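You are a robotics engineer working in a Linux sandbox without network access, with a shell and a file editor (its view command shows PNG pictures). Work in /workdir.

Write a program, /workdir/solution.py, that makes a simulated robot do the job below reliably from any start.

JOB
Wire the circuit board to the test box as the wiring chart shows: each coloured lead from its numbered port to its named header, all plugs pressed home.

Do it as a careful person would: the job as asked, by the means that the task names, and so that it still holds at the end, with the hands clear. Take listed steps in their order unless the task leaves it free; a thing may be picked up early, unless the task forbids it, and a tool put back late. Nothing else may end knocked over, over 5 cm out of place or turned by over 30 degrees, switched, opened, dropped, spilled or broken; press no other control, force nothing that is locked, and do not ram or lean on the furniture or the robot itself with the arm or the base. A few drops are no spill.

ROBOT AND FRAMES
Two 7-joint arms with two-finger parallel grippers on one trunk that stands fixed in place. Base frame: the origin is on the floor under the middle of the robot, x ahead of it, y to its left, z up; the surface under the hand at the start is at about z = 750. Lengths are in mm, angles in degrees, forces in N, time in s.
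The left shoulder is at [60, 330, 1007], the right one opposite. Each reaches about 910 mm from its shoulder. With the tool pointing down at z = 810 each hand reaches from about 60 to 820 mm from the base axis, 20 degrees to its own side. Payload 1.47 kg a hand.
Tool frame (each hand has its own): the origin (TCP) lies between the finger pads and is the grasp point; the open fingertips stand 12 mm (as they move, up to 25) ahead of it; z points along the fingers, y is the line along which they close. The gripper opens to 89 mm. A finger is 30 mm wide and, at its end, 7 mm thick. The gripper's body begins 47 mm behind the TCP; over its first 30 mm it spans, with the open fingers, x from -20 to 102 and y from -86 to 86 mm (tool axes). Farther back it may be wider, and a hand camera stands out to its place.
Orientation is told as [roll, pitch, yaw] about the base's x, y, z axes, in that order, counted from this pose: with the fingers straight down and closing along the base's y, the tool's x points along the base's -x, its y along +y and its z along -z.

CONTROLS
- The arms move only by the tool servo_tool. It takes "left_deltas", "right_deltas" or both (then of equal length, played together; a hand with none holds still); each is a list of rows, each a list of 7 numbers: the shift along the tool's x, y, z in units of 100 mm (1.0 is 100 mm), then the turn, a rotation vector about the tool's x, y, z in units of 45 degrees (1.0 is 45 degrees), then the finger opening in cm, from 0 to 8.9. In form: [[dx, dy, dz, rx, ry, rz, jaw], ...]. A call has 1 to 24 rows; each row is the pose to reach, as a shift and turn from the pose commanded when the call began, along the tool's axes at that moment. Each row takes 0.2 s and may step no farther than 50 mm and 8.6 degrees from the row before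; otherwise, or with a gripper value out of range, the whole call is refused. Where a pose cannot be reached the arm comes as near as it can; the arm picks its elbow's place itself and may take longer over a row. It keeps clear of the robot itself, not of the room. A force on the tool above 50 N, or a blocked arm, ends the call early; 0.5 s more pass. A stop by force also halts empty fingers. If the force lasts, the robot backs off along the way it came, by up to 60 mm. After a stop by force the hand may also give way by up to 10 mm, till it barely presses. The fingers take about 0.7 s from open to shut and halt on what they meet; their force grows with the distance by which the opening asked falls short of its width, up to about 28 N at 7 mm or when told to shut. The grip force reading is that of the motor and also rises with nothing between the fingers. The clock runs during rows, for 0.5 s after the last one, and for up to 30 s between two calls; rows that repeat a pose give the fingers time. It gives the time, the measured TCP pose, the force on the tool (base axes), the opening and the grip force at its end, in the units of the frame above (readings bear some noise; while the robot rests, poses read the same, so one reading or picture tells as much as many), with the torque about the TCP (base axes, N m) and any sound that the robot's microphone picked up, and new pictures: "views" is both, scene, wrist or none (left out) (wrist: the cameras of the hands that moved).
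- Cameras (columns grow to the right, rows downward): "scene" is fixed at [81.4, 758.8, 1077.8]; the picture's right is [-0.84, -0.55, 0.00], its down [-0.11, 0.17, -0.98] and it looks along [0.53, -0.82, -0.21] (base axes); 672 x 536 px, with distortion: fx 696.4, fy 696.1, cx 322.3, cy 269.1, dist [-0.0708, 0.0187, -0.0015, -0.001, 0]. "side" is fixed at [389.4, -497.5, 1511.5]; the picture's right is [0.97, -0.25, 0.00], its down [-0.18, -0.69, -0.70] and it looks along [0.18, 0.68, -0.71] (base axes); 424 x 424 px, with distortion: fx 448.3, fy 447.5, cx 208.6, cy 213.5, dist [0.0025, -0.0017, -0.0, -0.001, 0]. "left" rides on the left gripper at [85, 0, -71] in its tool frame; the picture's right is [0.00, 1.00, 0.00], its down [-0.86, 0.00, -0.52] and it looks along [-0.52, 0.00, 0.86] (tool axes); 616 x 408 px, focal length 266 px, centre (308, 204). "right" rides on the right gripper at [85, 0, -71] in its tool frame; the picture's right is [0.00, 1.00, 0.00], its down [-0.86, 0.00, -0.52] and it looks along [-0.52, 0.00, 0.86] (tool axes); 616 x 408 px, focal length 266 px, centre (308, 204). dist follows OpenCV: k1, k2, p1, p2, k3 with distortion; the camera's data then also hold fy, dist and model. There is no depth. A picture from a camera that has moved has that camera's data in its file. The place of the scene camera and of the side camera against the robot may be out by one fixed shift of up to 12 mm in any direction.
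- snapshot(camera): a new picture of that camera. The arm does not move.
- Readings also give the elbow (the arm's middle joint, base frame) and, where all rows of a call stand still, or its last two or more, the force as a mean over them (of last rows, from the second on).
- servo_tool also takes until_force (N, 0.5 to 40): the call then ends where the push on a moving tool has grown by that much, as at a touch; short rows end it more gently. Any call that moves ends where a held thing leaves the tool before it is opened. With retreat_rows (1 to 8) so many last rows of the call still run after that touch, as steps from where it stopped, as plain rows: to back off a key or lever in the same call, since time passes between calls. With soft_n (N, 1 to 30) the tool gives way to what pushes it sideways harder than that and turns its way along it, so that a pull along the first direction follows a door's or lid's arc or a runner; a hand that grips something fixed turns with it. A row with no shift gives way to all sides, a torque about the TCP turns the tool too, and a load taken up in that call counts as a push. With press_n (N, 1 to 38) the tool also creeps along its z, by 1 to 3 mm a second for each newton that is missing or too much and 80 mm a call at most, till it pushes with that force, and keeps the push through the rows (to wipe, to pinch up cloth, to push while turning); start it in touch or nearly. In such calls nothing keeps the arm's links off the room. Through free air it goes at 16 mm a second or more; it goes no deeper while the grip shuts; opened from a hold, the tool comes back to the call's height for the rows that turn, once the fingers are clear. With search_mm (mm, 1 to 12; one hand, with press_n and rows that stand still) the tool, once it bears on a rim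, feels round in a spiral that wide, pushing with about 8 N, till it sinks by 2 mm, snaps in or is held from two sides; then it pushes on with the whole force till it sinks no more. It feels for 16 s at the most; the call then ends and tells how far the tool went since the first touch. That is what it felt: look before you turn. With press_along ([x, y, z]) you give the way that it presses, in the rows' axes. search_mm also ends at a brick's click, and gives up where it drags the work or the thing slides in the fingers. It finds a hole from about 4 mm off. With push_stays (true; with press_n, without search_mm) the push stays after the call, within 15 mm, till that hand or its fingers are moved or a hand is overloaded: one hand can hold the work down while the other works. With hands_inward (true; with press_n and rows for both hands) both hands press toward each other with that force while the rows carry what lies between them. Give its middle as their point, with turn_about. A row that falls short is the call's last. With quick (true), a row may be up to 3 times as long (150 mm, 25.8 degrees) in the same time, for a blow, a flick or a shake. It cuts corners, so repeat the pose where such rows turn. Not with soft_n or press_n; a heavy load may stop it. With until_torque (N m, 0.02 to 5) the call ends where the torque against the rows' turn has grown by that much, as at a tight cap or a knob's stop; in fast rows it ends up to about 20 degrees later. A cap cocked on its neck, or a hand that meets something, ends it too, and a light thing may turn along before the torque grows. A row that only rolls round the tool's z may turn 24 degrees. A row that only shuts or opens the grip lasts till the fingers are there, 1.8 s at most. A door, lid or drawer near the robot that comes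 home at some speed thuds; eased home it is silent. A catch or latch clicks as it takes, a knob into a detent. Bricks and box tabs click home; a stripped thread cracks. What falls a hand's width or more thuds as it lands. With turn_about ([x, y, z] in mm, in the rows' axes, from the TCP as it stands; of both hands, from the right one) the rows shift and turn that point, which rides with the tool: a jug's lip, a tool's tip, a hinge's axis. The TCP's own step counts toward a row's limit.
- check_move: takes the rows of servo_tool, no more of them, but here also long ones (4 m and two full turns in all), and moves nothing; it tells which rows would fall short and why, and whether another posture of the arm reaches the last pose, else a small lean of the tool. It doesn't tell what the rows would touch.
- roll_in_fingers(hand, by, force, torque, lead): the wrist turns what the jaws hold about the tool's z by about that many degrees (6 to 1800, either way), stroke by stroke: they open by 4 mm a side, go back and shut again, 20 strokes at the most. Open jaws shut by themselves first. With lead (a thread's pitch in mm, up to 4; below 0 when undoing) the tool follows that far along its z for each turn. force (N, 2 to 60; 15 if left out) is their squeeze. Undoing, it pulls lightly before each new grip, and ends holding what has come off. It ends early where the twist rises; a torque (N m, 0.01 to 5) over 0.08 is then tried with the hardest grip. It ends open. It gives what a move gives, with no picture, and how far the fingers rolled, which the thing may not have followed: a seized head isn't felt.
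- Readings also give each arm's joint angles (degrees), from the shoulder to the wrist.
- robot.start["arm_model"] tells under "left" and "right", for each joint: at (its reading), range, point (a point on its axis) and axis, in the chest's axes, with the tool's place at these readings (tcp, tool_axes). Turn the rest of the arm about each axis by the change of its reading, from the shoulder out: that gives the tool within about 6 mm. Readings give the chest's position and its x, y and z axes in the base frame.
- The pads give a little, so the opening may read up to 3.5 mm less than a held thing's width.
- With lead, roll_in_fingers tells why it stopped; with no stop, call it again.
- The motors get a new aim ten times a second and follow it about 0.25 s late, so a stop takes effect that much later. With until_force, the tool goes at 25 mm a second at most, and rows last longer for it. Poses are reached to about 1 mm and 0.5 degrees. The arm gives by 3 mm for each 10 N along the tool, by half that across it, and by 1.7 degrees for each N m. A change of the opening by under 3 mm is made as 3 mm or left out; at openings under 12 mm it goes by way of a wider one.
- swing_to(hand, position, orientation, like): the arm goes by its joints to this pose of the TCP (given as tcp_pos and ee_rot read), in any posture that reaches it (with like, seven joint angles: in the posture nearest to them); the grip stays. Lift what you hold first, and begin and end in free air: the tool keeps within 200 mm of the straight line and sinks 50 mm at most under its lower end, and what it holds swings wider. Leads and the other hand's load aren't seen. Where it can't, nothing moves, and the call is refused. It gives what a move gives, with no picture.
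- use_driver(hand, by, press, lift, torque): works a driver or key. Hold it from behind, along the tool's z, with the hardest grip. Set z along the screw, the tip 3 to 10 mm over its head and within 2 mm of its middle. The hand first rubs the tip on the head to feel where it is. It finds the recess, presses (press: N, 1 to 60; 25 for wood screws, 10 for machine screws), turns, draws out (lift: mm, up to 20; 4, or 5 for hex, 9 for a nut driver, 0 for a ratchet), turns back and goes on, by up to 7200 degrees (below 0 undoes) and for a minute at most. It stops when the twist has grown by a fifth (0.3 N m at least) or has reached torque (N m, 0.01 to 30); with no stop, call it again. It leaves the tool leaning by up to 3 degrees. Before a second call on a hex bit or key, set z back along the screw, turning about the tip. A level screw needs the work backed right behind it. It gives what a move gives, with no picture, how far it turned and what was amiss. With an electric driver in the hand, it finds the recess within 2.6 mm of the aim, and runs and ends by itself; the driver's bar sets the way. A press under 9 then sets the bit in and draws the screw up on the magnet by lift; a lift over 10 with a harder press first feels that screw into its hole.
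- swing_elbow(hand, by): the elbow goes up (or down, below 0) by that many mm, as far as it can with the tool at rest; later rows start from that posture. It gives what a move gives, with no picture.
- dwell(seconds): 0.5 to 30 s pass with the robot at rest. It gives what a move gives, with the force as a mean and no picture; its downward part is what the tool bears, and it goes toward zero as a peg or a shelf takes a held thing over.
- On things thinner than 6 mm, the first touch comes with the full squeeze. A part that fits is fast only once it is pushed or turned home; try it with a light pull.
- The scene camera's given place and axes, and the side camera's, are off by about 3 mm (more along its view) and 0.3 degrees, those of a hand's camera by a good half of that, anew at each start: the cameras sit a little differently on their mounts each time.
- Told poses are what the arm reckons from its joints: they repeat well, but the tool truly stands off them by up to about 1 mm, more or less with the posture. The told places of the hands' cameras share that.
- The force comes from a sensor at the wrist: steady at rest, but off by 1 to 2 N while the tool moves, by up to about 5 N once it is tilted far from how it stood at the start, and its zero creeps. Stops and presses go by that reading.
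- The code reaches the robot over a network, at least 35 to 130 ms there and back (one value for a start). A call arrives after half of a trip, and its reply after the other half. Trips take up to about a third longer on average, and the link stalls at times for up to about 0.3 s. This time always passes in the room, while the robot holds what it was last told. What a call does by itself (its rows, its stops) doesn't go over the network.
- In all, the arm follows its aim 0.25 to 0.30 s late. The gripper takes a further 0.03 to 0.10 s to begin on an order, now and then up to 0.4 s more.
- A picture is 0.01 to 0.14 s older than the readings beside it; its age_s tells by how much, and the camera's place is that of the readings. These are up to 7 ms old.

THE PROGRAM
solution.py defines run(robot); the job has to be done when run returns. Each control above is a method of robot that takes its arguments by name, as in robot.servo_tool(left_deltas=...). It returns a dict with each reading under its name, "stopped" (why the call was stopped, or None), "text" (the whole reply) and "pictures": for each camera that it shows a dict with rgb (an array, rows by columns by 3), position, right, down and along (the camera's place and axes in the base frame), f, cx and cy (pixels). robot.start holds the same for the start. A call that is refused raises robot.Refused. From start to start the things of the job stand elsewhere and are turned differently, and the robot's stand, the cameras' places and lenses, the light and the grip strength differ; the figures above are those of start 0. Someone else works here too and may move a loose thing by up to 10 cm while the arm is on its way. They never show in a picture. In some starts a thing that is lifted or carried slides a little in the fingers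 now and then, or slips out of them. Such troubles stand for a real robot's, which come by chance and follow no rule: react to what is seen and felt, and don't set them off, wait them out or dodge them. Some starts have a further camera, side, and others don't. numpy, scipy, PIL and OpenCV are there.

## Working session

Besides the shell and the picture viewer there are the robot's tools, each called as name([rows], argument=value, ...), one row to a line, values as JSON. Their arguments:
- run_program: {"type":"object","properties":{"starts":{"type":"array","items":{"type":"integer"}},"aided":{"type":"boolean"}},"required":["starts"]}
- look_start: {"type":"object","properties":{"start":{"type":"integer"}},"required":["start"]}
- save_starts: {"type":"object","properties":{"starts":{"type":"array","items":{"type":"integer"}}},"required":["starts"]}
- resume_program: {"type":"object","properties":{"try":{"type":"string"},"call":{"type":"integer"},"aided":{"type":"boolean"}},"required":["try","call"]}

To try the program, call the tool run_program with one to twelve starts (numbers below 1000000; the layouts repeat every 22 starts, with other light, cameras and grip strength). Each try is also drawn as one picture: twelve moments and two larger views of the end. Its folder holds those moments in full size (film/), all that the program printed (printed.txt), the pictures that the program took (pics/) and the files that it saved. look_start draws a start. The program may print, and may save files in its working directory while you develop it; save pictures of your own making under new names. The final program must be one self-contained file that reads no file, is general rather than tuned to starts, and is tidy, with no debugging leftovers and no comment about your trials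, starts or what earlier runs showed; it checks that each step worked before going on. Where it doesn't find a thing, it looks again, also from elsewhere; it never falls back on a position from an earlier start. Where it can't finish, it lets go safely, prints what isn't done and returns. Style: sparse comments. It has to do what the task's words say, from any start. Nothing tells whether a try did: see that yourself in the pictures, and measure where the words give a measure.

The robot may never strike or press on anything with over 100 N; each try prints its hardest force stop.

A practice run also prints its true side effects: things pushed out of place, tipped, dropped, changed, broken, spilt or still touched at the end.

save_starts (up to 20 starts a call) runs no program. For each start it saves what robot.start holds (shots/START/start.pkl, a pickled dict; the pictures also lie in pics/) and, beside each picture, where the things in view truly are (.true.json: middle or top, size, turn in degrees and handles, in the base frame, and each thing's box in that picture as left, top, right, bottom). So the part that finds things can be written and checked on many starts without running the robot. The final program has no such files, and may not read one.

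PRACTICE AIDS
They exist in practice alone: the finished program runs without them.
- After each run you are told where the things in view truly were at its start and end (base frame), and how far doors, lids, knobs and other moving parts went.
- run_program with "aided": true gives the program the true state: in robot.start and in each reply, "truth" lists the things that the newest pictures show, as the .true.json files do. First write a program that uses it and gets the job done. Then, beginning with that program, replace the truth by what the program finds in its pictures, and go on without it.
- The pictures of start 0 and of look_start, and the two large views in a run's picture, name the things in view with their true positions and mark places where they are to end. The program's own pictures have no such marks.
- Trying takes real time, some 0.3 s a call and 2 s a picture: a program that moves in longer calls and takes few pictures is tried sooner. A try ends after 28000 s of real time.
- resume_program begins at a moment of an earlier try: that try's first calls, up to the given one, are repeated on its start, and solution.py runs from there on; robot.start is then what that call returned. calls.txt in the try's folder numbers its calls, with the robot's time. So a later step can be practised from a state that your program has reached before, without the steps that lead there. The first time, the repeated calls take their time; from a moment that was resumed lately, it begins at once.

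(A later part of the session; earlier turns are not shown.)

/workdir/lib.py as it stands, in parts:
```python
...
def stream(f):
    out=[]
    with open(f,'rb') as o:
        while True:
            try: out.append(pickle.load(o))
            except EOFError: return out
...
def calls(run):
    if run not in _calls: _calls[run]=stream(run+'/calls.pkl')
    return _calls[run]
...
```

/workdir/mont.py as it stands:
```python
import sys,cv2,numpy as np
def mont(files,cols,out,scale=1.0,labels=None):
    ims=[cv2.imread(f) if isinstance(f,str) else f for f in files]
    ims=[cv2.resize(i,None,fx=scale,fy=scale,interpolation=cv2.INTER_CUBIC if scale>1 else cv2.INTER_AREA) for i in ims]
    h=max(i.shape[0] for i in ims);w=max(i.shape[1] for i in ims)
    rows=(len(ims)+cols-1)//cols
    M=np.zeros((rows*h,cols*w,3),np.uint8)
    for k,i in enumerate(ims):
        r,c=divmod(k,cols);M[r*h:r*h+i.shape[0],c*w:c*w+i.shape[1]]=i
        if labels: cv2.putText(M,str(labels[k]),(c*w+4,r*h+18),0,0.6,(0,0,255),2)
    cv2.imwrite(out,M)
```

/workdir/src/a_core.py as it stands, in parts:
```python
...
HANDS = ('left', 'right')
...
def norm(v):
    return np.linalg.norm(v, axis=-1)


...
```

```bash
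cd /workdir; export OMP_NUM_THREADS=1 OPENBLAS_NUM_THREADS=1; python sm.py 19 | fold -w 250; cat > t42.py <<'E'
from lib import *
for run in sorted(glob.glob(f'runs/{int(sys.argv[1]):03d}_*')):
    for n,name,kw,r in stream(run+'/calls.pkl'):
        s=r.get('stopped') or ''
        F=[norm(np.array(r[h+'_ft_force'])) for h in HANDS if h+'_ft_force' in r]
        if (s and 'grew' not in s and 'grown' not in s and 'until' not in s) or (F and max(F)>32): print(run[5:],n,name,s[:150],np.round(F))
E
python t42.py 19 | cut -c1-220 | head -60
```

```text
== 019_start68
 |0 6:r2d^ |1 35:g5d^ |2 61:w7p^ |3 99:Tb8 |3 112:b6p^ |4 154:To9 |4 169:y8p^!ns |4 224:y4d^ |5 250:To10 |5 265:To10 |5B 280:To10 |5B 295:To13 |5B 310:To13 |5 325:o7pp^ |6G 415:Ty7!carry(pop) |6B 432:Ty9 |5 447:Ty9 |5 460:Ty10 |5 476:y2d |6 519:Tr9 |
6 535:o8p |7 569:Tb11!carry(pop) |6 587:b5d^ |7 613:b8pp(pop) |7 654:Tb9 |7 667:Tg10(pop) |6 684:g8pp!mp |6 694:Tg10 |6 709:g6p^ |7 745:r6p |8 781:y7p!slip |8 803:y10p |9 838:b10p(pop)(pop) |8 877:Tr9 |8 893:r7d^!ns |8 909:r11p!mp |8 922:Tr11 |8 935:
r6p^ |9 973:r10pp |10 1015:g6p |11 1049:w11p |12 1083:FCPU
== 019_start69
 |0 6:o2d^ |1B 33:g4d^ |2 58:r8p^!ns |2 83:r8p!mp |2 93:r6p^!slip |2B 136:y6p^ |3 264:r7p^ |4 299:w8p^ |5 335:Ty9 |5 350:b6d!mp |5 360:b7d^ |6 395:To10 |6W 411:To9 |6W 426:r4p |7W 459:y5p |8W 493:o5p |9W 555:g6p(pop) |9W 590:Tb8 |9W 605:b7p^ |10W 640
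:b9d!mv |10W 649:Tb12 |10W 664:b6d |11W 688:Tw19 |11 702:w6p(pop)!slip |10W 761:Ty11 |10W 777:y4p |11W 812:Tw19 |11W 829:Tw20 |11 845:w7p |11 879:o6d(pop)!carry |11 894:o6p!meet |11 915:o6p |12 949:FUSB |12 969:FSERIAL |12 986:FPANEL |12 none |12 non
e
== 019_start70
 |0W 9:r2d^ |1 37:o2d^ |2W 64:g6p^ |3 100:Tb8!carry |3W 119:y6p^ |4 160:b7p^ |5W 196:w8d!mp |5 206:w12d^!ns |5B 289:w6p!carry |5B 303:w6p!carry |5B 323:w9p!carry |5B 336:w9p!carry |5B 352:Tw9!carry |5B 366:w9p!carry |5B 387:Tw11!carry |5B 401:Tw12!ca
rry |5B 420:Tw12 |5B 433:Tw12 |5B 451:w12p!carry |5B 464:w14p!carry |5B 482:Tw14!carry |5B 496:Tw16!carry |5B 515:w15p!carry |5B 530:w14p!carry |5B 547:w15p!carry |5B 562:Tw14 |5B 580:Tw15 |5B 593:w16p!carry |5B 611:Tw16!mc |5B 621:w16p^ |6B 660:w6p!
carry |6B 675:w7p!carry |6B 695:w9p!carry |6B 710:o10p |7 744:Tw9!carry |7 758:Tw10!carry |7B 777:w11p!carry |7B 792:Ty11 |7 810:y6p |8 843:b5p |9 876:w12p!carry |9 891:w11p!carry
== 019_start71
 |0 6:g1d^ |1 36:r1d^ |2 68:y2d^ |3 97:o5p^ |4 135:b7pp^ |5 186:y8d |6 259:Tw12 |6 272:w7p^ |7 321:r7d |8 349:Tg11(pop) |7 365:g7pp^ |8 413:Tg10 |8 428:Tg10 |8 443:b6d |9 467:w7p!meet |9 489:Tw8 |9 502:w7p |10 587:Tg10 |10 600:g10d |11 673:To12 |11 6
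87:o4d |12 711:Fport3 |12 none |12 none
== 019_start72
 |0 5:r1d^ |1 40:b2d^ |2 67:g5p^ |3W 105:o7pp^ |4 151:w7d!mp |4 163:Ty8 |4 178:Tw8 |4 193:w7p^ |5 243:Ty8 |5 256:y7pp^ |6 305:r7p |7 336:y7p!ns |7 363:To10 |7 377:o6p |8 410:Tw9 |8 423:g9d |9 564:w10d!slip |9 579:w9p |10 680:y7p!ns |10 704:y6d |11 75
9:b6pp |12 819:Fport1 |12 none |12 none
== 019_start73
 |0G 7:y3d^ |1G 49:Tr8 |1G 64:r6d |2G 88:To8 |2G 103:o7pp |3G 160:Tb10 |3 175:Tw10 |3 191:Tb8 |3 206:Tb9 |3 223:b1d^ |4 250:Tw9 |4 267:w7pp^ |5 315:Tg11 |5 331:Tg10 |5 346:g6p^!notake |5 389:g8p^ |6 428:To10 |6 446:y5pp |7 515:r6pp!slip |7 550:o5d |8
 574:Tb11 |8 590:b8pp!meet |8 610:b7pp!meet |8 631:b8pp |9 675:Tr8!mc |9 688:r12s!ns |9 703:r9pp |10 752:g12d!ns |10 786:w13pp |11 840:Tg9 |11 855:Tg9 |11 871:g9pp!meet |11 892:Tg10 |11 908:g11pp |12 950:Fport6 |12 971:FCPU |12 none |12 none
== 019_start74
 |0W 7:b1d^ |1 36:o5p^ |2 74:w6d!und |2 83:y6pp^ |3 132:Tw9 |3 145:w7p^ |4 182:Tg8 |4 197:r8p^ |5 235:Tg9 |5 250:Tg10 |5 265:g6d^ |6 293:y6d |7 324:g10d |8 347:r8p |9 386:o7d |10 408:b7d!mp |10 423:b7p!notake |10 436:b7d |11 463:Tw16!mc |11 473:w13pp
 |12 none |12 552:FFAN |12 none |12 none
== 019_start75
 |0 7:w1d^(pop) |1 61:o2d^ |2 88:g3p^ |3 126:b8p!slip |3 141:b4p |4 176:Ty8 |4 189:Tr8 |4 205:r5p^ |5 242:Ty9 |5 258:y4p^ |6 296:Ty9(pop)!carry |5 310:y1d^ |6 345:y7d!mp |6 355:Ty8 |6 372:y6p |7 408:w5p |8 442:r7p |9 492:b8pp |10 535:g9p |11 571:To10
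 |11 584:o4d |12 610:FFAN |12 627:FPANEL |12 652:FPANEL |12 669:FPANEL |12 none |12 none
== 019_start76
 |0 6:w3d^ |1 37:y6d^ |2 73:b6d^ |3 126:g4d |4 156:Tr8 |4 169:r4p^ |5 207:o6d^ |6 234:y6p!ns |6 262:y8d!slip |6 284:Tg10 SHAKE SHAKE SHAKE |6 342:o6p!carry |6 354:g5p SHAKE SHAKE SHAKE |7 431:Ty9 |7 444:y6p!ns |7 514:y7d |8 567:b6pp |9 611:o7p!ns |9 
666:r4p |10 719:o8p |11 781:w9pp |12 none |12 none
== 019_start77
 SHAKE SHAKE SHAKE |0 50:y2d^ |1 78:o4p^ SHAKE SHAKE SHAKE |2 159:w5p^ |3B 195:r4p^ |4 233:Tb7 |4 246:b4p^ |5 284:r3d |6 308:Tg10 |6 324:g8p^ |7 362:b9pp |8 404:w5d |9 428:o4p |10 462:y6p |11 497:Tg8 |11 513:g4d |12 535:FFAN |12 557:FCPU |12 579:Fpor
t2 |12 604:FPOWER |12 none |12 none
== 019_start78
 |0 6:y2d^ |1 34:r4p^ |2 212:g4p^ |3W 281:o7p^ |4 316:Tb8 |4W 331:b8p^ |5 366:Tw10!mc |5W 378:Tw12!mc |5 388:o6d |6 413:Tw12 |6 426:w1d^ |7 453:r6pp |8 500:Ty9 |8 513:y5p |9 547:b7pp |10 588:w5p |11 622:Tg14!mc |11 632:Tg9 |11 648:g8pp |12 689:FFAN |
12 708:FPOWER |12 none |12 none
== 019_start79
 |0 6:g2d^ |1 47:y1d^ |2 73:b4p^ |3 113:r5d^ |4 157:To10 |4 174:o5d^ |5 201:Tw10 |5W 216:w6p^(pop) |5 270:Tw8 |5Y 283:w8d^!ns |5 306:w8p^ |6 345:r8d |7 371:y6d!carry(pop) |6 391:w5d!mp |6 403:Tw8 |6 416:w6p^ |7 454:b8pp |8 494:Ty11 |8 510:To10 |8 523
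:y4p |9 559:Tw12(pop) |8 573:w8p(pop)^ |8 625:b7d |9 651:o7p |10 686:g3p |11 720:w7p |12 753:FPANEL |12 777:FFAN |12 801:Fport1 |12 none |12 none
019_start68 20 servo_tool stopped in row 5 (right hand): the force on the tool changed by as much as was asked; the commanded pose now lies on the row's line, as far along as t [0. 1.]
019_start68 41 servo_tool stopped in row 3 (right hand): the force on the tool changed by as much as was asked; the commanded pose now lies on the row's line, as far along as t [0. 3.]
019_start68 42 servo_tool stopped in row 3 (right hand): the force on the tool changed by as much as was asked; the commanded pose now lies on the row's line, as far along as t [0. 4.]
019_start68 43 servo_tool stopped in row 8 (right hand): the force on the tool changed by as much as was asked; the commanded pose now lies on the row's line, as far along as t [0. 3.]
019_start68 47 servo_tool stopped in row 6 (right hand): the force on the tool changed by as much as was asked; the commanded pose now lies on the row's line, as far along as t [0. 1.]
019_start68 55 servo_tool stopped in row 2 (right hand): the force on the tool changed by as much as was asked; the commanded pose now lies on the row's line, as far along as t [0. 0.]
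019_start68 85 servo_tool stopped in row 5 (right hand): the force on the tool changed by as much as was asked; the commanded pose now lies on the row's line, as far along as t [0. 1.]
019_start68 102 servo_tool stopped in row 1 (left hand): the force on the tool changed by as much as was asked; the commanded pose now lies on the row's line, as far along as th [1. 0.]
019_start68 135 servo_tool stopped in row 6 (right hand): the force on the tool changed by as much as was asked; the commanded pose now lies on the row's line, as far along as t [0. 0.]
019_start68 142 servo_tool stopped in row 6 (right hand): the force on the tool changed by as much as was asked; the commanded pose now lies on the row's line, as far along as t [1. 1.]
019_start68 161 servo_tool stopped in row 2 (right hand): the force on the tool changed by as much as was asked; the commanded pose now lies on the row's line, as far along as t [1. 2.]
019_start68 237 servo_tool stopped in row 5 (left hand): the force on the tool changed by as much as was asked; the commanded pose now lies on the row's line, as far along as th [0. 1.]
019_start68 317 servo_tool stopped in row 2 (left hand): the force on the tool changed by as much as was asked; the commanded pose now lies on the row's line, as far along as th [3. 0.]
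019_start68 357 servo_tool stopped in row 6 (left hand): the force on the tool changed by as much as was asked; the commanded pose now lies on the row's line, as far along as th [1. 1.]
019_start68 364 servo_tool stopped in row 5 (left hand): the force on the tool changed by as much as was asked; the commanded pose now lies on the row's line, as far along as th [0. 1.]
019_start68 371 servo_tool stopped in row 6 (left hand): the force on the tool changed by as much as was asked; the commanded pose now lies on the row's line, as far along as th [1. 1.]
019_start68 378 servo_tool stopped in row 6 (left hand): the force on the tool changed by as much as was asked; the commanded pose now lies on the row's line, as far along as th [1. 1.]
019_start68 384 servo_tool stopped in row 6 (left hand): the force on the tool changed by as much as was asked; the commanded pose now lies on the row's line, as far along as th [0. 1.]
019_start68 391 servo_tool stopped in row 6 (left hand): the force on the tool changed by as much as was asked; the commanded pose now lies on the row's line, as far along as th [1. 1.]
019_start68 398 servo_tool stopped in row 5 (left hand): the force on the tool changed by as much as was asked; the commanded pose now lies on the row's line, as far along as th [1. 1.]
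019_start68 407 servo_tool stopped in row 1 (left hand): the force on the tool changed by as much as was asked; the commanded pose now lies on the row's line, as far along as th [0. 1.]
019_start68 420 servo_tool stopped in row 1 (right hand): the force on the tool changed by as much as was asked; the commanded pose now lies on the row's line, as far along as t [1. 2.]
019_start68 421 servo_tool stopped in row 2 (right hand): the force on the tool changed by as much as was asked; the commanded pose now lies on the row's line, as far along as t [1. 4.]
019_start68 422 servo_tool stopped in row 1 (right hand): the force on the tool changed by as much as was asked; the commanded pose now lies on the row's line, as far along as t [0. 4.]
019_start68 423 servo_tool stopped in row 2 (right hand): the force on the tool changed by as much as was asked; the commanded pose now lies on the row's line, as far along as t [0. 1.]
019_start68 424 servo_tool stopped in row 1 (right hand): the force on the tool changed by as much as was asked; the commanded pose now lies on the row's line, as far along as t [1. 2.]
019_start68 467 servo_tool stopped in row 2 (left hand): the force on the tool changed by as much as was asked; the commanded pose now lies on the row's line, as far along as th [2. 0.]
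019_start68 485 servo_tool stopped in row 6 (left hand): the force on the tool changed by as much as was asked; the commanded pose now lies on the row's line, as far along as th [0. 1.]
019_start68 504 servo_tool stopped in row 5 (left hand): the force on the tool changed by as much as was asked; the commanded pose now lies on the row's line, as far along as th [1. 1.]
019_start68 541 servo_tool stopped in row 11 (left hand): the force on the tool changed by as much as was asked; the commanded pose now lies on the row's line, as far along as t [7. 0.]
019_start68 555 servo_tool stopped in row 5 (right hand): the force on the tool changed by as much as was asked; the commanded pose now lies on the row's line, as far along as t [0. 1.]
019_start68 574 servo_tool stopped in row 1 (left hand): the force on the tool changed by as much as was asked; the commanded pose now lies on the row's line, as far along as th [1. 0.]
019_start68 575 servo_tool stopped in row 3 (left hand): the force on the tool changed by as much as was asked; the commanded pose now lies on the row's line, as far along as th [3. 0.]
019_start68 576 servo_tool stopped in row 1 (left hand): the force on the tool changed by as much as was asked; the commanded pose now lies on the row's line, as far along as th [0. 0.]
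019_start68 601 servo_tool stopped in row 3 (left hand): the force on the tool changed by as much as was asked; the commanded pose now lies on the row's line, as far along as th [0. 1.]
019_start68 639 servo_tool stopped in row 6 (left hand): the force on the tool changed by as much as was asked; the commanded pose now lies on the row's line, as far along as th [1. 1.]
019_start68 670 servo_tool stopped in row 1 (right hand): the force on the tool changed by as much as was asked; the commanded pose now lies on the row's line, as far along as t [1. 1.]
019_start68 673 servo_tool stopped in row 5 (right hand): the force on the tool changed by as much as was asked; the commanded pose now lies on the row's line, as far along as t [1. 1.]
019_start68 697 servo_tool stopped in row 1 (right hand): the force on the tool changed by as much as was asked; the commanded pose now lies on the row's line, as far along as t [2. 0.]
019_start68 731 servo_tool stopped in row 3 (left hand): the force on the tool changed by as much as was asked; the commanded pose now lies on the row's line, as far along as th [2. 1.]
019_start68 763 servo_tool stopped in row 6 (left hand): the force on the tool changed by as much as was asked; the commanded pose now lies on the row's line, as far along as th [1. 1.]
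019_start68 794 servo_tool stopped in row 1 (right hand): the held thing left the tool; the commanded pose is now the measured one [2. 1.]
019_start68 821 servo_tool stopped in row 5 (right hand): the force on the tool changed by as much as was asked; the commanded pose now lies on the row's line, as far along as t [2. 1.]
019_start68 843 servo_tool stopped in row 3 (left hand): the held thing left the tool; the commanded pose is now the measured one [4. 0.]
019_start68 846 servo_tool stopped in row 7 (left hand): the force on the tool changed by as much as was asked; the commanded pose now lies on the row's line, as far along as th [4. 0.]
019_start68 847 servo_tool stopped in row 5 (left hand): the force on the tool changed by as much as was asked; the commanded pose now lies on the row's line, as far along as th [2. 0.]
019_start68 855 servo_tool stopped in row 4 (left hand): the force on the tool changed by as much as was asked; the commanded pose now lies on the row's line, as far along as th [2. 0.]
019_start68 863 servo_tool stopped in row 6 (right hand): the force on the tool changed by as much as was asked; the commanded pose now lies on the row's line, as far along as t [2. 1.]
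019_start68 883 servo_tool stopped in row 20 (left hand): the force on the tool changed by as much as was asked; the commanded pose now lies on the row's line, as far along as t [4. 1.]
019_start68 899 servo_tool stopped in row 3 (right hand): the force on the tool changed by as much as was asked; the commanded pose now lies on the row's line, as far along as t [2. 2.]
019_start68 900 servo_tool stopped in row 3 (right hand): the force on the tool changed by as much as was asked; the commanded pose now lies on the row's line, as far along as t [2. 4.]
019_start68 901 servo_tool stopped in row 5 (right hand): the force on the tool changed by as much as was asked; the commanded pose now lies on the row's line, as far along as t [2. 5.]
019_start68 902 servo_tool stopped in row 3 (right hand): the force on the tool changed by as much as was asked; the commanded pose now lies on the row's line, as far along as t [2. 4.]
019_start68 957 servo_tool stopped in row 6 (right hand): the force on the tool changed by as much as was asked; the commanded pose now lies on the row's line, as far along as t [2. 2.]
019_start68 999 servo_tool stopped in row 5 (right hand): the force on the tool changed by as much as was asked; the commanded pose now lies on the row's line, as far along as t [2. 2.]
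019_start68 1033 servo_tool stopped in row 3 (left hand): the force on the tool changed by as much as was asked; the commanded pose now lies on the row's line, as far along as th [10.  0.]
019_start68 1067 servo_tool stopped in row 4 (right hand): the force on the tool changed by as much as was asked; the commanded pose now lies on the row's line, as far along as t [2. 2.]
019_start68 1088 servo_tool stopped in row 4 (left hand): the force on the tool changed by as much as was asked; the commanded pose now lies on the row's line, as far along as th [2. 1.]
019_start69 19 servo_tool stopped in row 6 (right hand): the force on the tool changed by as much as was asked; the commanded pose now lies on the row's line, as far along as t [1. 1.]
019_start69 46 servo_tool stopped in row 3 (right hand): the force on the tool changed by as much as was asked; the commanded pose now lies on the row's line, as far along as t [1. 0.]Traceback (most recent call last):
  File "/workdir/t42.py", line 6, in <module>
    if (s and 'grew' not in s and 'grown' not in s and 'until' not in s) or (F and max(F)>32): print(run[5:],n,name,s[:150],np.round(F))
                                                                                               ~~~~~^^^^^^^^^^^^^^^^^^^^^^^^^^^^^^^^^^^^
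BrokenPipeError: [Errno 32] Broken pipe
```

```bash
cd /workdir; export OMP_NUM_THREADS=1 OPENBLAS_NUM_THREADS=1; cat > t42.py <<'E'
from lib import *
for b in sys.argv[1:]:
  for run in sorted(glob.glob(f'runs/{int(b):03d}_*')):
    for n,name,kw,r in stream(run+'/calls.pkl'):
        s=r.get('stopped') or ''
        F=[norm(np.array(r[h+'_ft_force'])) for h in HANDS if h+'_ft_force' in r]
        if (s and 'as was asked' not in s and 'held thing left' not in s) or (F and max(F)>32): print(run[5:],n,name,s[:190],np.round(F))
E
python t42.py 19 | cut -c1-260 | head -40; cat t36.py; cat pv.py; cat lg.py
```

```text
019_start69 87 servo_tool stopped in row 3 (right hand): the force on the tool passed its limit at 105 N (the readings are from after the stop); the commanded pose is now the measured one [1. 1.]
019_start69 117 servo_tool stopped in row 2 (left hand): the force on the tool passed its limit at 95 N (the readings are from after the stop); the commanded pose is now the measured one [2. 3.]
019_start75 72 servo_tool stopped in row 16 (left hand): the arm was blocked; the commanded pose is now the measured one [2. 1.]
019_start76 730 servo_tool stopped in row 1 (left hand): the force on the tool passed its limit at 50 N (the readings are from after the stop); the commanded pose is now the measured one [3. 3.]
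019_start79 185 servo_tool stopped in row 16 (left hand): the arm was blocked; the commanded pose is now the measured one [1. 1.]
019_start79 604 servo_tool stopped in row 2 (right hand): the arm was blocked (arm near the robot's body); the commanded pose is now the measured one [2. 3.]
import sys,pickle,glob
import numpy as np
np.set_printoptions(precision=0,suppress=True,linewidth=220)
def calls(run):
    a,b=run.split('.')
    f=open(f'runs/{int(a):03d}_start{b}/calls.pkl','rb');out={}
    while True:
        try: c=pickle.load(f)
        except EOFError: return out
        out[c[0]]=c
if __name__=='__main__':
    run,lo,hi=sys.argv[1].split(':')
    C=calls(run)
    for n in range(int(lo),int(hi)+1):
        _,name,kw,r=C[n]
        if 'left_tcp_pos' not in r: continue
        print(n,name,[k[0]+str(len(v)) for k,v in kw.items() if k.endswith('deltas')],'t',r['t'],r['stopped'])
        for h in ('left','right'):
            print('   ',h[0],np.array(r[h+'_tcp_pos']),np.array(r[h+'_ee_rot']),'el',np.array(r[h+'_elbow']),'q',np.array(r[h+'_joint angles']),'F',np.array(r[h+'_ft_force']))
        if len(sys.argv)>2: print(r['text'][:600])
from lib import *
def pic(run,n,h):
    r=[x for x in calls(run) if x[0]==n][0][3];p=r['pictures'][h]
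    return cv2.imread(pic_file(run,p['file'],np.array(p['position'])))
if __name__=='__main__':
  out=[];lab=[];sc=1
  for a in sys.argv[1:]:
    if a[0]=='-': sc=float(a[1:]);continue
    r,ns=a.split(':');run=rn(r)
    for n in ns.split(','):
        hs=[h for h in HANDS if n[-1]==h[0]] or HANDS;n=int(n.rstrip('lr'))
        P=[x for x in calls(run) if x[0]==n][0][3]['pictures']
        for h in hs:
            if h in P: out.append(cv2.resize((255*(pic(run,n,h)/255)**.8).astype(np.uint8),None,fx=sc,fy=sc,interpolation=cv2.INTER_AREA));lab.append(f'{r} {n}{h[0]}')
  mont(out,2 if sc>.8 else 3,'v/a.png',labels=lab)
import sys,re,glob,os
def lines(f):
    for l in open(f+'/log.txt'):
        l=l.rstrip();m=re.match(r'\[(\d+) t=(\d+).*?\] (.*)',l,re.S)
        yield (m.group(1),re.sub(r'\s+',' ',m.group(3)).strip().replace('[ ','[').replace(' ]',']')) if m else ('',l)
def rn(a):
    if '.' not in a: return sorted(glob.glob(f'/workdir/runs/{int(a):03d}_*'),key=lambda f:int(f.split('start')[1].split('_')[0]))
    n,s=a.split('.');return glob.glob(f'/workdir/runs/{int(n):03d}_start{s}')
QUIET=('go None','seated?','carry None','down None','let go None','shares','in None')
if __name__=='__main__':
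  A=[a for a in sys.argv[1:] if a[0]!='-'];O=dict((a[1:2],a[2:]) for a in sys.argv[1:] if a[0]=='-')
  lo,hi=map(int,O['r'].split(':')) if 'r' in O else (0,1e9)
  for f in [f for a in A for f in rn(a)]:
    print('==',os.path.basename(f));np_=0
    for n,b in lines(f):
        if n and not lo<=int(n)<=hi: continue
        if 'g' in O:
            if re.search(O['g'],b): print(n,b[:int(O.get('w',150))])
            continue
        if b.startswith('probe'):
            np_+=1
            if np_>int(O.get('p',2)) and 'SNAP' not in b: continue
        else: np_=0
        if 'a' not in O and b.startswith(QUIET): continue
        print(n,b[:int(O.get('w',150))])
```

```bash
cd /workdir; export OMP_NUM_THREADS=1 OPENBLAS_NUM_THREADS=1; python lg.py 19.69 -r56:140 -a -w200; python t36.py 19.69:84:89 | cut -c1-200;  python t36.py 19.69:114:119 | cut -c1-200
```

```text
== 019_start69
56 go None l [-1.1 -0.8 -0.7] [13. -26. 11. 167. -24. 3. 52.] r [-0.1 -0.3 -0.9] [22. -18. 23. 154. -72. 17. 116.]
57 go None l [-0.1 0.9 0.1] [50. -30. -50. 150. -5. 24. 8.] r [0.6 0.5 0.3] [65. -20. -45. 147. -8. 16. 30.]
58 go None l [-0.1 0.1 -0.] [40. 41. -50. 71. 39. 79. -8.] r [-0.1 -0.2 -0.5] [49. 46. -47. 66. 39. 70. 6.]
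58 shares [0.7 0.5 0.9 0.7 0.7 0.6 0.7 0.5]
58 seated? USB [-0.1 -1.4 1.7] 1.49 0.76
58 seated? PANEL [-0.3 -0.2 0.] 1.87 0.89
58 survey [2, 2, 2, 2, 2, 2] 2 []
58 STEP 2 7.5 r red [-109.4 156.4 10.5] pass w24 o32 a72 r14 f-22 ang90 tilt18 roll0 [5.6 6.2 7.2 7.5 7.7 8. 8. 8.4]
59 go None r [-0.7 -1. 0.6] [88. 48. -39. 80. 16. 50. -14.] l [1.2 0.3 0.7] [20. 28. -62. 78. 25. 88. -40.]
59 near 0.61 fit 0.74 0.86 [0. 0. -0.] [-0.2 0.9 0.6]
61 down None [-0.8 -0.3 0.6] [0. 0.2 0.4]
62 shut 25.7 [24.] [60.4] [0. 0.2 0.1] None
63 carry None [-0.3 -0.3 0.2] [-0.2 0. -0.5] 24.5 [84. 54. -36. 76. 18. 50. -16.]
63 spread right [0.5 173. 395.] [0.5 0.6 -0.6]
64 carry None [-0.6 0.8 -0.2] [0.1 -1.7 -2.] 24.5 [82. 34. -48. 75. 44. 35. 34.]
65 carry None [-0.9 0. -1.2] [0.1 -1.6 -1.9] 24.5 [55. 11. -56. 97. 59. 53. -16.]
66 carry None [-0. -0.1 -0.6] [-0. -1.5 -1.7] 24.5 [54. 16. -54. 106. 72. 48. -28.]
67 carry None [-0.5 0.1 0.6] [0.3 -1.5 -1.6] 24.5 [60. 26. -42. 113. 98. 34. -45.]
67 way pass {'direct': inf, 'pass': 2.3, 'pass twice': inf, 'shift': 9.6}
67 handover 3.11 [150. -150. 150.] [0.4 -0.5 -0.8] entry [30. 0. -3.] area [300.] [0.] [12.]
68 carry None [-0.5 0.8 0.8] [-0.3 -2.2 -2.4] 24.5 [29. 42. -31. 98. 107. 72. 21.]
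69 go None l [-0.3 -0.6 -2.] [52. 45. -38. 72. 57. 46. -19.] r [0.4 -1.2 -0.5] [30. 42. -33. 98. 108. 73. 22.]
69 held [0.3 0.9] 0.5 fit 0.9 554.11 [1.6 0.3 -7.5] [0.4 -23.8 -0.1]
71 let go None [0.4 0.1 -0.1] [117.1 -78.6 336.7] [0.4 0.4 -0.]
72 go None l [-0.2 -0.6 -0.5] [20. 28. -62. 78. 25. 88. -40.]
72 way shift {'direct': inf, 'pass': inf, 'pass twice': inf, 'shift': 9.6}
72 SETBACK the plug was not seated
72 lay down [-53.6 -284.9 29.4]
73 carry None [0. 0.3 -0.4] [-0.3 -0.2 0.1] 24.5 [73. 28. -60. 127. 36. 44. 109.]
74 carry STOP the force on the tool changed by [1.5 0.4 5.] [0.4 -0.6 0.9] 24.5 [71. 30. -57. 128. 39. 41. 107.]
76 let go None [-1.3 -0.2 -1.5] [-53.7 -284.4 174.] [0.4 0.3 -0.9]
77 go None l [-0.6 0.6 0.3] [58. -10. -42. 139. -19. 23. 32.] r [-0.3 -0. 0.2] [96. 8. -64. 126. -2. 26. 36.]
78 go None l [-0.1 -0.2 -0.1] [41. -43. -38. 168. -36. 19. 39.] r [0.2 -0.2 -0.3] [73. -32. -43. 158. -83. 24. 106.]
79 go None l [-0.2 2.3 0.4] [117. -36. -107. 106. -15. 48. 13.] r [0.2 0.4 -0.8] [131. -48. -101. 102. -38. 49. 40.]
80 go None l [0.8 0.2 -0.8] [166. -48. -130. 63. -35. 79. 30.] r [0.3 -0.2 -0.1] [175. -53. -119. 57. -40. 91. 42.]
80 shares [0.7 0.5 0.8 0.7 0.7 0.4 0.7 0.6]
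81 go None l [-0.3 -1.7 -0.6] [114. -25. -125. 78. -20. 87. -12.] r [1. 0. 1.] [121. -36. -106. 76. -34. 92. 10.]
81 untwist left [114.1 -24.9 -124.8 78.5 -20.2 87. -12.2]
82 untwist right [121. -35.5 -105.7 76.3 -33.9 92.5 10.2]
83 seated? USB [-0.2 -0.9 1.5] 7.0 0.78
83 seated? PANEL [-0.3 0.1 0.6] 2.67 0.88
83 survey [2, 2, 2, 2, 2, 2] 2 []
83 STEP 3 7.7 r red [-57.4 -250.3 15.6] pass w12 o20 a69 r13 f-33 ang120 tilt3 roll0 [7.7 7.8 7.9 8.2 8.2 8.4 8.6 9.1]
84 go None r [-1.4 -0.8 -0.2] [8. 4. 8. 131. 2. 44. 133.] l [-0.8 0.3 0.2] [-24. 17. -1. 79. 0. 84. -25.]
84 near 0.74 fit 0.67 0.89 [-0.1 0.2 -0.1] [-0.1 -0.6 -0.4]
86 down None [-0.3 -0. -0.4] [-0.2 -0.1 -0.5]
87 shut 1.9 [12.] [70.6] [-1.1 0.7 -0.5] STOP the force on the tool passed its
87 SETBACK the fingers missed the plug
89 let go None [0.3 -0.3 -0.6] [-69.1 -269.8 190.4] [0.3 -0.2 0.2]
90 go None l [-0.1 -0.2 0.] [-2. 1. 18. 125. 7. 35. 11.] r [0.9 -0.1 -1.4] [14. 11. 16. 113. -6. 36. 35.]
91 go None l [0.6 -0.6 0.5] [4. -28. 29. 167. 14. 3. 24.] r [-0.7 -0.4 0.5] [7. -22. 38. 156. -62. 12. 109.]
92 go None l [0.3 1. -0.8] [22. -21. -21. 149. 28. 27. -16.] r [0.1 1.2 -0.1] [61. -18. -40. 147. -3. 16. 26.]
93 go None l [-0.8 -0.8 0.2] [20. 33. -16. 73. 17. 72. 2.] r [1.1 -1.3 0.4] [46. 44. -41. 66. 34. 68. 7.]
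93 shares [0.7 0.5 0.9 0.7 0.7 0.6 0.7 0.5]
93 seated? USB [-0.2 -1. 1.7] 4.59 0.77
93 seated? PANEL [-0.4 -0. 0.2] 0.92 0.9
93 survey [2, 2, 2, 2, 2, 2] 2 []
93 STEP 4 6.2 r red [-42.2 -260.6 13.5] pass w12 o20 a93 r16 f-30 ang100 tilt1 roll0 [4.3 6.2 6.3 7. 8. 8.2 8.3 8.5]
94 go None r [-0.4 -0.9 0.4] [85. 29. -74. 126. 38. 51. 97.] l [1.5 0.4 1.3] [-3. 19. -27. 79. 8. 84. -31.]
94 near 0.37 fit 0.72 0.9 [-0. 0.1 -0.] [-0.3 0.2 -0.2]
96 down None [1.1 0. 0.9] [0.3 1.5 2.3]
97 shut 12.0 [12.] [118.5] [0.7 1.6 2.6] None
98 carry None [-0.5 -0.2 -1.1] [-1.3 -0.8 -1.3] 12.0 [79. 33. -67. 126. 43. 48. 94.]
98 spread right [-4.9 -220.5 395.] [0.3 0.3 -0.9]
99 carry None [0.7 -0.6 0.5] [-0.2 -0.5 -1.5] 12.0 [110. 21. -111. 99. 40. 74. 124.]
100 carry STOP the force on the tool changed by [-48.3 11.2 1.] [0.2 -0.6 -1.2] 12.0 [68. 22. -74. 83. 42. 76. 123.]
101 carry STOP the force on the tool changed by [-72.1 16.8 1.2] [0.4 -0.5 -1.4] 11.5 [81. 16. -81. 90. 36. 72. 126.]
101 way pass {'direct': inf, 'pass': 3.3, 'pass twice': inf, 'shift': 9.6}
101 handover 2.78 [100. -100. 150.] [-0. -0.8 -0.6] entry [30. 0. -3.] area [337.1] [10.] [12.]
102 carry None [-0.3 0.1 -0.7] [0.2 -2.1 -2.1] 11.5 [41. 44. -42. 86. 77. 76. 65.]
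103 go None l [-0.7 -0.2 0.9] [14. 35. 6. 80. 47. 59. -95.] r [-0.3 -0.2 0.4] [41. 44. -42. 86. 77. 76. 65.]
103 held [0.4 0.7] 0.0 fit 0.78 353.34 [0.1 -0. 1.1] [0.1 -6.8 0.3]
105 in None [0.9 -0.2 -0.6] [336.]
107 took 13.2 [12.] [1. 1.4 -1.] None
109 let go None [0. 0.3 -0.5] [99.5 -202.3 260.3] [0.1 -1.1 -0.2]
110 go None r [0.4 0.6 -1.7] [32. 26. -57. 78. 22. 87. -23.]
110 way direct {'direct': 0.0, 'pass': inf, 'pass twice': 8.7, 'shift': 9.6}
110 seat left POWER tool [[0.0, 1.0, 0.0], [0.0, 0.0, -1.0]]
111 carry STOP the force on the tool changed by [31.3 -27.1 67.] [-0.5 -0.8 -0.7] 13.2 [23. 36. -3. 83. 42. 55. -37.]
112 carry None [1.4 1.2 0.3] [-0.1 -0.9 -0.7] 12.7 [53. 46. -36. 80. 28. 63. 103.]
113 go None r [0.5 -0.1 1.2] [124. -74. -89. 146. 41. -41. -16.] l [-0.8 0. -0.2] [53. 46. -36. 80. 28. 63. 103.]
113 held [0.7 0.5] 0.7 fit 0.84 380.24 [-1.5 0.2 4.3] [-0.4 5.3 -0.]
113 area [233.3] angle [5.3] cost 0.05
118 probe (0, 0) [4.6 0.5] 9.7 18.5@-2/0 12.4@1/1 12.4 [0.3 -0.5 0.3] 2.9
120 carry None [0. 0.6 0.6] [0.1 -0.6 -1.1] 2.9 [51. 43. -33. 83. 31. 61. 99.]
121 go None r [0.2 0.6 -0.4] [125. -74. -90. 146. 41. -41. -16.] l [-0.1 -0.2 -0.2] [51. 43. -33. 83. 31. 61. 99.]
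122 go None r [-17.2 -7.8 33.5] [175. -63. -100. 134. 50. -94. 32.] l [-0.8 0.4 -0.2] [51. 43. -33. 84. 31. 61. 99.]
122 SETBACK the plug has slipped out
124 let go None [0.1 -0.1 0.1] [-199.7 -98. 260.7] [-0.9 -0.6 -0.2]
125 go None r [-31.1 49.8 -8.4] [160. -47. -135. 39. 148. -94. -163.]
125 untwist right [160.3 -47.2 -134.6 39. 148.5 -94.2 -162.6]
126 lay down [13. -259.8 48.8]
127 carry None [0.1 -0.1 0.9] [-0. -0.3 -0.5] 2.9 [58. 54. -25. 69. 42. 50. 120.]
128 carry STOP the force on the tool changed by [1. -1.1 7.3] [-0.6 -0.9 1.6] 2.9 [58. 55. -24. 69. 43. 48. 119.]
130 let go None [0.1 0.4 -0.1] [6.6 -224. 190.5] [-0. 0.1 0.8]
131 go None l [-1.3 -0.8 0.2] [57. -9. -40. 139. -18. 24. 32.] r [-0. 0.2 0.1] [15. 4. 17. 126. -20. 27. 50.]
132 go None l [0.9 0.6 -0.1] [39. -42. -36. 168. -32. 18. 36.] r [-0.3 -0.6 -0.5] [16. -27. 19. 166. -20. -0. 62.]
133 go None l [-0.4 1. 0.6] [118. -34. -109. 106. -11. 48. 11.] r [0. 1.2 -0.4] [50. 23. -43. 101. 46. 53. -12.]
134 go None l [-0.5 -1.4 -0.] [166. -46. -132. 64. -34. 78. 29.] r [0.2 0.9 0.1] [45. 46. -40. 57. 30. 88. 12.]
134 shares [0.7 0.6 0.8 0.7 0.6 0.4 0.7 0.5]
135 go None l [2.1 -1.4 -0.1] [116. -24. -127. 78. -19. 87. -13.]
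135 untwist left [115.9 -24.5 -127.4 78.1 -19.1 86.6 -13.1]
136 seated? USB [-0.4 -1.4 1.9] 7.1 0.8
136 seated? PANEL [-0.3 0.2 0.9] 1.74 0.84
136 survey [1, 2, 2, 2, 2, 2] 2 []
136 STEP 5 6.5 r yellow [-84. 70.6 18.9] pass w24 o37 a45 r12 f-20 ang90 tilt19 roll0 [4.9 5.5 6.5 6.5 7.2 7.4 7.6 7.6]
137 go None r [0. -0.6 -0.] [89. 35. -41. 101. 11. 40. 24.] l [-0.2 -0.8 -0.1] [-25. 17. -0. 79. 0. 84. -25.]
137 near 0.52 fit 0.75 0.82 [0. 0.1 0.1] [-0.5 0.7 0.1]
139 down None [-0.6 -0.5 0.3] [-0.2 -0.1 -0.4]
140 shut 24.0 [24.] [39.6] [-0.1 0.1 -0.3] None
84 servo_tool ['r19', 'l19'] t 354.1 None
    l [ 567.  567. 1067.] [   0.    0. -180.] el [ 183.  386. 1272.] q [-24.  17.  -1.  79.   0.  84. -25.] F [ 1. -1. -0.]
    r [ 496. -198.  866.] [ 0. -3. 62.] el [ 131. -312. 1295.] q [  8.   4.   8. 131.   2.  44. 133.] F [ 0. -0. -0.]
85 servo_tool ['r1'] t 355.1 None
    l [ 567.  567. 1067.] [   0.    0. -180.] el [ 183.  386. 1272.] q [-24.  17.  -1.  79.   0.  84. -25.] F [ 0. -0. -0.]
    r [ 498. -195.  836.] [ 0. -3. 61.] el [ 150. -309. 1290.] q [  8.   8.   8. 131.   2.  39. 134.] F [ 0.  0. -1.]
86 servo_tool ['r1'] t 357.3 None
    l [ 567.  567. 1067.] [   0.    0. -180.] el [ 183.  386. 1272.] q [-24.  17.  -1.  79.   0.  84. -25.] F [ 0. -1. -1.]
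    r [ 498. -193.  796.] [-0. -3. 61.] el [ 176. -304. 1280.] q [  9.  13.   8. 133.   0.  32. 136.] F [-0. -0. -0.]
87 servo_tool ['r3'] t 358.6 stopped in row 3 (right hand): the force on the tool passed its limit at 105 N (the readings are from after the stop); the commanded pose is now the measured one
    l [ 567.  567. 1068.] [   0.    0. -180.] el [ 183.  386. 1272.] q [-24.  17.  -1.  79.   0.  84. -25.] F [ 0. -0. -1.]
    r [ 495. -195.  797.] [ 0. -2. 61.] el [ 174. -304. 1281.] q [  9.  13.   7. 133.  -0.  33. 136.] F [-1.  1. -0.]
88 servo_tool ['r3'] t 360.0 None
    l [ 567.  567. 1067.] [   0.    0. -180.] el [ 183.  386. 1272.] q [-24.  17.  -1.  79.   0.  84. -25.] F [ 0. -0. -1.]
    r [ 496. -196.  800.] [-0. -2. 61.] el [ 172. -305. 1282.] q [  9.  12.   7. 133.  -0.  33. 136.] F [-0.  0. -0.]
89 servo_tool ['r4'] t 366.4 None
    l [ 567.  567. 1067.] [   0.    0. -180.] el [ 183.  386. 1272.] q [-24.  17.  -1.  79.   0.  84. -25.] F [ 0. -0. -1.]
    r [ 494. -200.  940.] [-0. -2. 61.] el [  98. -318. 1302.] q [  9.  -2.   7. 125.   2.  56. 134.] F [ 0. -0. -1.]
114 servo_tool ['l3'] t 470.3 None
    l [620.  29. 826.] [ -0.  -5. -90.] el [ 231.  164. 1186.] q [ 51.  44. -33.  84.  32.  59.  99.] F [ 0. -1.  1.]
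    r [526. -88. 883.] [-60.   0. 140.] el [ 262. -532. 1089.] q [124. -74. -89. 146.  41. -41. -16.] F [ 0. -2. -2.]
115 servo_tool ['l2'] t 471.3 None
    l [619.  28. 824.] [ -0.  -5. -90.] el [ 231.  164. 1185.] q [ 51.  44. -33.  84.  32.  59.  99.] F [ 0. -0.  0.]
    r [526. -88. 883.] [-60.   0. 140.] el [ 262. -532. 1089.] q [124. -74. -89. 146.  41. -41. -16.] F [ 0. -2. -2.]
116 servo_tool ['l5'] t 472.6 stopped in row 4 (left hand): the force on the tool changed by as much as was asked; the commanded pose now lies on the row's line, as far along as the tool got
    l [620.  28. 823.] [ -0.  -5. -90.] el [ 231.  164. 1185.] q [ 51.  44. -33.  84.  32.  59.  99.] F [-0. -0.  0.]
    r [526. -88. 883.] [-60.   0. 140.] el [ 262. -532. 1089.] q [124. -74. -89. 146.  41. -41. -16.] F [ 0. -2. -2.]
117 servo_tool ['l2'] t 473.3 stopped in row 2 (left hand): the force on the tool passed its limit at 95 N (the readings are from after the stop); the commanded pose is now the measured one
    l [620.  24. 832.] [ -1.  -5. -90.] el [ 231.  164. 1185.] q [ 51.  44. -33.  83.  32.  60. 100.] F [ 0. -0. -2.]
    r [525. -87. 883.] [-60.   0. 140.] el [ 262. -532. 1089.] q [124. -74. -89. 147.  41. -41. -16.] F [ 0. -2. -2.]
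118 servo_tool ['l3'] t 474.5 None
    l [620.  24. 826.] [  0.  -5. -90.] el [ 230.  163. 1186.] q [ 51.  44. -33.  84.  32.  58.  99.] F [ 1. -1.  1.]
    r [525. -87. 883.] [-60.   0. 140.] el [ 262. -533. 1088.] q [124. -74. -89. 147.  41. -41. -16.] F [ 0. -2. -2.]
119 servo_tool ['l1'] t 475.3 None
    l [620.  24. 828.] [ -1.  -5. -90.] el [ 232.  164. 1185.] q [ 51.  45. -33.  83.  32.  60.  99.] F [ 1. -1. -0.]
    r [525. -87. 883.] [-60.   0. 140.] el [ 262. -533. 1089.] q [124. -74. -89. 147.  41. -41. -16.] F [ 0. -2. -2.]
```

```bash
cd /workdir; export OMP_NUM_THREADS=1 OPENBLAS_NUM_THREADS=1; python lg.py 19.76 -r719:740 -a -w200; python t36.py 19.76:727:732 | cut -c1-200; python t36.py 19.75:71:73 | cut -c1-200; python t36.py 19.79:184:186 | cut -c1-200; python t36.py 19.79:603:605 | cut -c1-200
```

```text
== 019_start76
719 seated? FAN [-0.2 -0.4 0.9] 1.11 0.48
719 seated? port 1 [0.1 0. -0.6] 1.94 0.86
719 seated? POWER [0.1 0.1 -0.2] 2.51 0.92
719 seated? port 2 [0.2 0.9 -0.3] 2.44 0.91
719 seated? USB [0.5 0.5 0.6] 3.06 0.83
719 seated? port 3 [-0.2 0.2 -0.4] 1.42 0.78
719 seated? SERIAL [-0.3 0.3 -0.4] 1.09 0.8
719 seated? CPU [-0.2 0.3 -0.1] 1.36 0.94
719 seated? port 5 [-0.1 -0.1 -0.1] 0.93 0.93
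719 seated? PANEL [-0.4 -0.2 -0.1] 1.47 0.91
719 survey [2, 2, 2, 2, 2, 2] 10 []
719 STEP 18 7.6 r orange [165.5 -235.3 6.2] pass w16 o29 a76 r12 f-22 ang80 tilt10 roll0 [7.6 8.2 9.6 14. 15. 15.3]
720 go None r [-2.2 0.7 -0.7] [10. 46. 11. 73. -7. 51. -18.] l [-0.1 -0.2 0.1] [3. 21. -43. 79. 15. 85. -39.]
720 near 0.76 fit 0.75 0.89 [0.2 -0.1 0.] [-0.1 -0.2 1.1]
722 down None [-0.6 0.2 -0.7] [0.3 -0.3 -0.1]
723 shut 16.0 [16.] [74.7] [0.1 -0.6 -0.3] None
724 carry None [-1.4 -0.1 -0.2] [-0. -0.2 -0.9] 16.0 [10. 52. 12. 70. -7. 50. -19.]
724 way pass {'direct': inf, 'pass': 3.2, 'pass twice': inf, 'shift': 10.1}
724 handover 4.28 [100. -150. 150.] [0.1 -0.5 -0.9] entry [30. 0. -3.] area [132.] [20.] [16.]
725 carry None [0.5 -0.3 0.7] [3.6 -1. -0.4] 16.0 [0. 49. 14. 69. 41. 73. 69.]
726 go None l [0.9 0.5 0.9] [27. 26. -8. 95. 67. 47. -98.] r [0.2 -0. -0.2] [0. 49. 14. 69. 41. 73. 69.]
726 held [0.6 0.7] 0.0 fit 0.87 431.58 [-0.1 0.1 -1.5] [0.1 3. 0.1]
728 in None [-1.2 -0.6 -0.5] [132.]
730 took 16.4 [16.] [2.6 -0.3 0.5] STOP the force on the tool passed its
732 let go None [-0.1 0.3 0.] [129.3 -256.4 256.9] [0.3 0.4 -0.4]
733 go None r [0.1 -0.8 1.] [-12. 17. 8. 78. -2. 85. -4.]
733 way direct {'direct': 4.8, 'pass': inf, 'pass twice': 8.0, 'shift': 10.1}
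733 seat left port 6 tool [[0.98, 0.0, 0.17], [0.17, 0.0, -0.98]]
734 carry None [-0. 0.1 -0.2] [0.3 -0.9 0.1] 16.4 [43. 60. -35. 52. 28. 66. 16.]
735 go None r [0.6 0.2 -0.2] [-15. 53. 26. 69. 44. 67. -19.] l [0.1 0.2 0.4] [43. 60. -35. 52. 28. 67. 16.]
735 held [0.7 0.6] 0.4 fit 0.8 332.63 [0.1 0.1 6.6] [-0.5 -3.3 0.3]
735 area [50.6] angle [13.3] cost 5.73
739 probe (0, 0) [-0.2 -0.2] 7.1 7.1@5/0 7.1@9/2 7.1 [0.6 -1. 0.1] 16.4
727 servo_tool ['l1'] t 2303.7 None
    l [666. -32. 942.] [ -0.  44. 105.] el [ 236.  234. 1227.] q [ 31.  32. -10.  89.  59.  45. -90.] F [ 0. -1. -0.]
    r [671. -56. 899.] [ -0. -50. 106.] el [ 314. -315. 1162.] q [ 0. 49. 14. 69. 41. 73. 69.] F [ 3. -1. -0.]
728 servo_tool ['l2'] t 2306.5 None
    l [660. -16. 920.] [ -0.  43. 105.] el [ 236.  238. 1229.] q [ 30.  32.  -9.  92.  61.  43. -94.] F [ 0. -1.  0.]
    r [671. -56. 899.] [ -0. -50. 106.] el [ 314. -315. 1162.] q [ 0. 49. 14. 69. 41. 73. 69.] F [ 3. -1. -0.]
729 servo_tool ['l2'] t 2307.5 None
    l [660. -14. 919.] [ -1.  43. 104.] el [ 235.  239. 1230.] q [ 30.  32.  -9.  93.  61.  43. -94.] F [ 1. -1. -0.]
    r [671. -56. 899.] [ -0. -50. 106.] el [ 314. -315. 1162.] q [ 0. 49. 14. 69. 41. 73. 69.] F [ 3. -1. -0.]
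730 servo_tool ['l4'] t 2308.7 stopped in row 1 (left hand): the force on the tool passed its limit at 50 N (the readings are from after the stop); the commanded pose is now the measured one
    l [660. -14. 920.] [ -1.  43. 104.] el [ 234.  239. 1231.] q [ 30.  31.  -9.  93.  61.  42. -94.] F [ 3. -0.  0.]
    r [671. -56. 899.] [ -0. -50. 106.] el [ 314. -315. 1162.] q [ 0. 49. 14. 69. 41. 73. 69.] F [ 2. -2. -0.]
731 servo_tool ['r3'] t 2310.4 None
    l [660. -14. 920.] [ -1.  43. 104.] el [ 235.  239. 1230.] q [ 30.  31.  -9.  93.  61.  43. -94.] F [ 0. -1.  0.]
    r [671. -57. 899.] [ -0. -50. 106.] el [ 314. -315. 1162.] q [ 0. 49. 14. 69. 41. 73. 69.] F [ 4. -1. -0.]
732 servo_tool ['r4'] t 2316.6 None
    l [660. -14. 920.] [ -1.  43. 104.] el [ 235.  239. 1230.] q [ 30.  31.  -9.  93.  61.  43. -94.] F [ 0. -1.  0.]
    r [ 693. -136. 1007.] [ -0. -50. 106.] el [ 317. -342. 1156.] q [-6. 50. 14. 50. 38. 92. 77.] F [ 3. -1. -0.]
71 servo_tool ['r9'] t 221.1 None
    l [ 586.  522. 1067.] [  0.   0. 180.] el [ 187.  376. 1272.] q [-20.  17.  -0.  79.   0.  84. -20.] F [-0.  0. -0.]
    r [529. -42. 836.] [-0.  9. 90.] el [ 221. -244. 1242.] q [ 25.  28.  11. 101. -15.  58. 134.] F [-0.  0.  0.]
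72 servo_tool ['l16', 'r16'] t 225.4 stopped in row 16 (left hand): the arm was blocked; the commanded pose is now the measured one
    l [381. -25. 887.] [ 60.   0. -99.] el [-126.  155. 1159.] q [-32. -56. 104. 152.  34.  -8. 136.] F [-1.  0.  1.]
    r [529. -42. 837.] [-0.  9. 90.] el [ 221. -244. 1242.] q [ 25.  28.  11. 101. -15.  58. 134.] F [-0.  0. -0.]
73 servo_tool ['r4'] t 227.4 None
    l [381. -26. 888.] [ 60.   0. -99.] el [-127.  155. 1159.] q [-32. -56. 104. 152.  34.  -8. 136.] F [-2.  0.  1.]
    r [530. -40. 821.] [ 0.  9. 90.] el [ 227. -241. 1237.] q [ 25.  29.  11. 102. -15.  56. 134.] F [-0.  0. -0.]
184 servo_tool ['r7'] t 595.7 None
    l [ 586.  521. 1067.] [   0.    0. -180.] el [ 187.  375. 1272.] q [-19.  17.  -1.  79.   0.  84. -20.] F [ 1.  0. -1.]
    r [530. -73. 831.] [  0.  30. -90.] el [ 214. -332. 1261.] q [-12.  22.  35. 122.  30.  32. -96.] F [ 0. -1.  0.]
185 servo_tool ['l16', 'r16'] t 600.1 stopped in row 16 (left hand): the arm was blocked; the commanded pose is now the measured one
    l [378. -26. 887.] [ 60.  -0. -99.] el [-129.  157. 1158.] q [-31. -56. 104. 153.  34.  -8. 137.] F [ 0.  1. -0.]
    r [530. -73. 831.] [  0.  30. -90.] el [ 214. -332. 1262.] q [-12.  22.  35. 123.  31.  32. -96.] F [ 0. -1. -0.]
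186 servo_tool ['r4'] t 602.2 None
    l [378. -26. 887.] [ 60.   0. -99.] el [-129.  157. 1158.] q [-31. -56. 104. 153.  34.  -8. 137.] F [0. 1. 0.]
    r [529. -73. 812.] [ -0.  32. -90.] el [ 226. -338. 1254.] q [-13.  25.  36. 123.  33.  29. -99.] F [ 1. -1. -0.]
603 servo_tool ['l1'] t 1982.5 None
    l [507.  80. 843.] [ 0.  7. 90.] el [ 166.  255. 1275.] q [ 41.  16. -14. 120.  16.  42. -74.] F [ 1.  0. -1.]
    r [354.  48. 894.] [-60.   0. 100.] el [-149. -176. 1152.] q [-25. -59.  98. 152.  18.  -2. 152.] F [ 3. -1. -1.]
604 servo_tool ['r2', 'l2'] t 1984.0 stopped in row 2 (right hand): the arm was blocked (arm near the robot's body); the commanded pose is now the measured one
    l [507.  80. 842.] [ 0.  7. 90.] el [ 166.  255. 1275.] q [ 41.  16. -14. 120.  16.  42. -74.] F [ 2.  0. -1.]
    r [355.  47. 891.] [-60.   0. 100.] el [-143. -175. 1160.] q [-26. -58.  95. 152.  -0.  -3. 167.] F [ 3. -1. -0.]
605 servo_tool ['r16', 'l16'] t 1987.9 None
    l [507.  80. 842.] [ 0.  7. 90.] el [ 166.  255. 1275.] q [ 41.  16. -14. 120.  16.  42. -74.] F [ 2.  0. -1.]
    r [557. -63. 881.] [ -60.    0. -160.] el [ 291. -518. 1000.] q [-49.  91.  88. 101. -34.  62.  15.] F [ 2. -1. -0.]
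```

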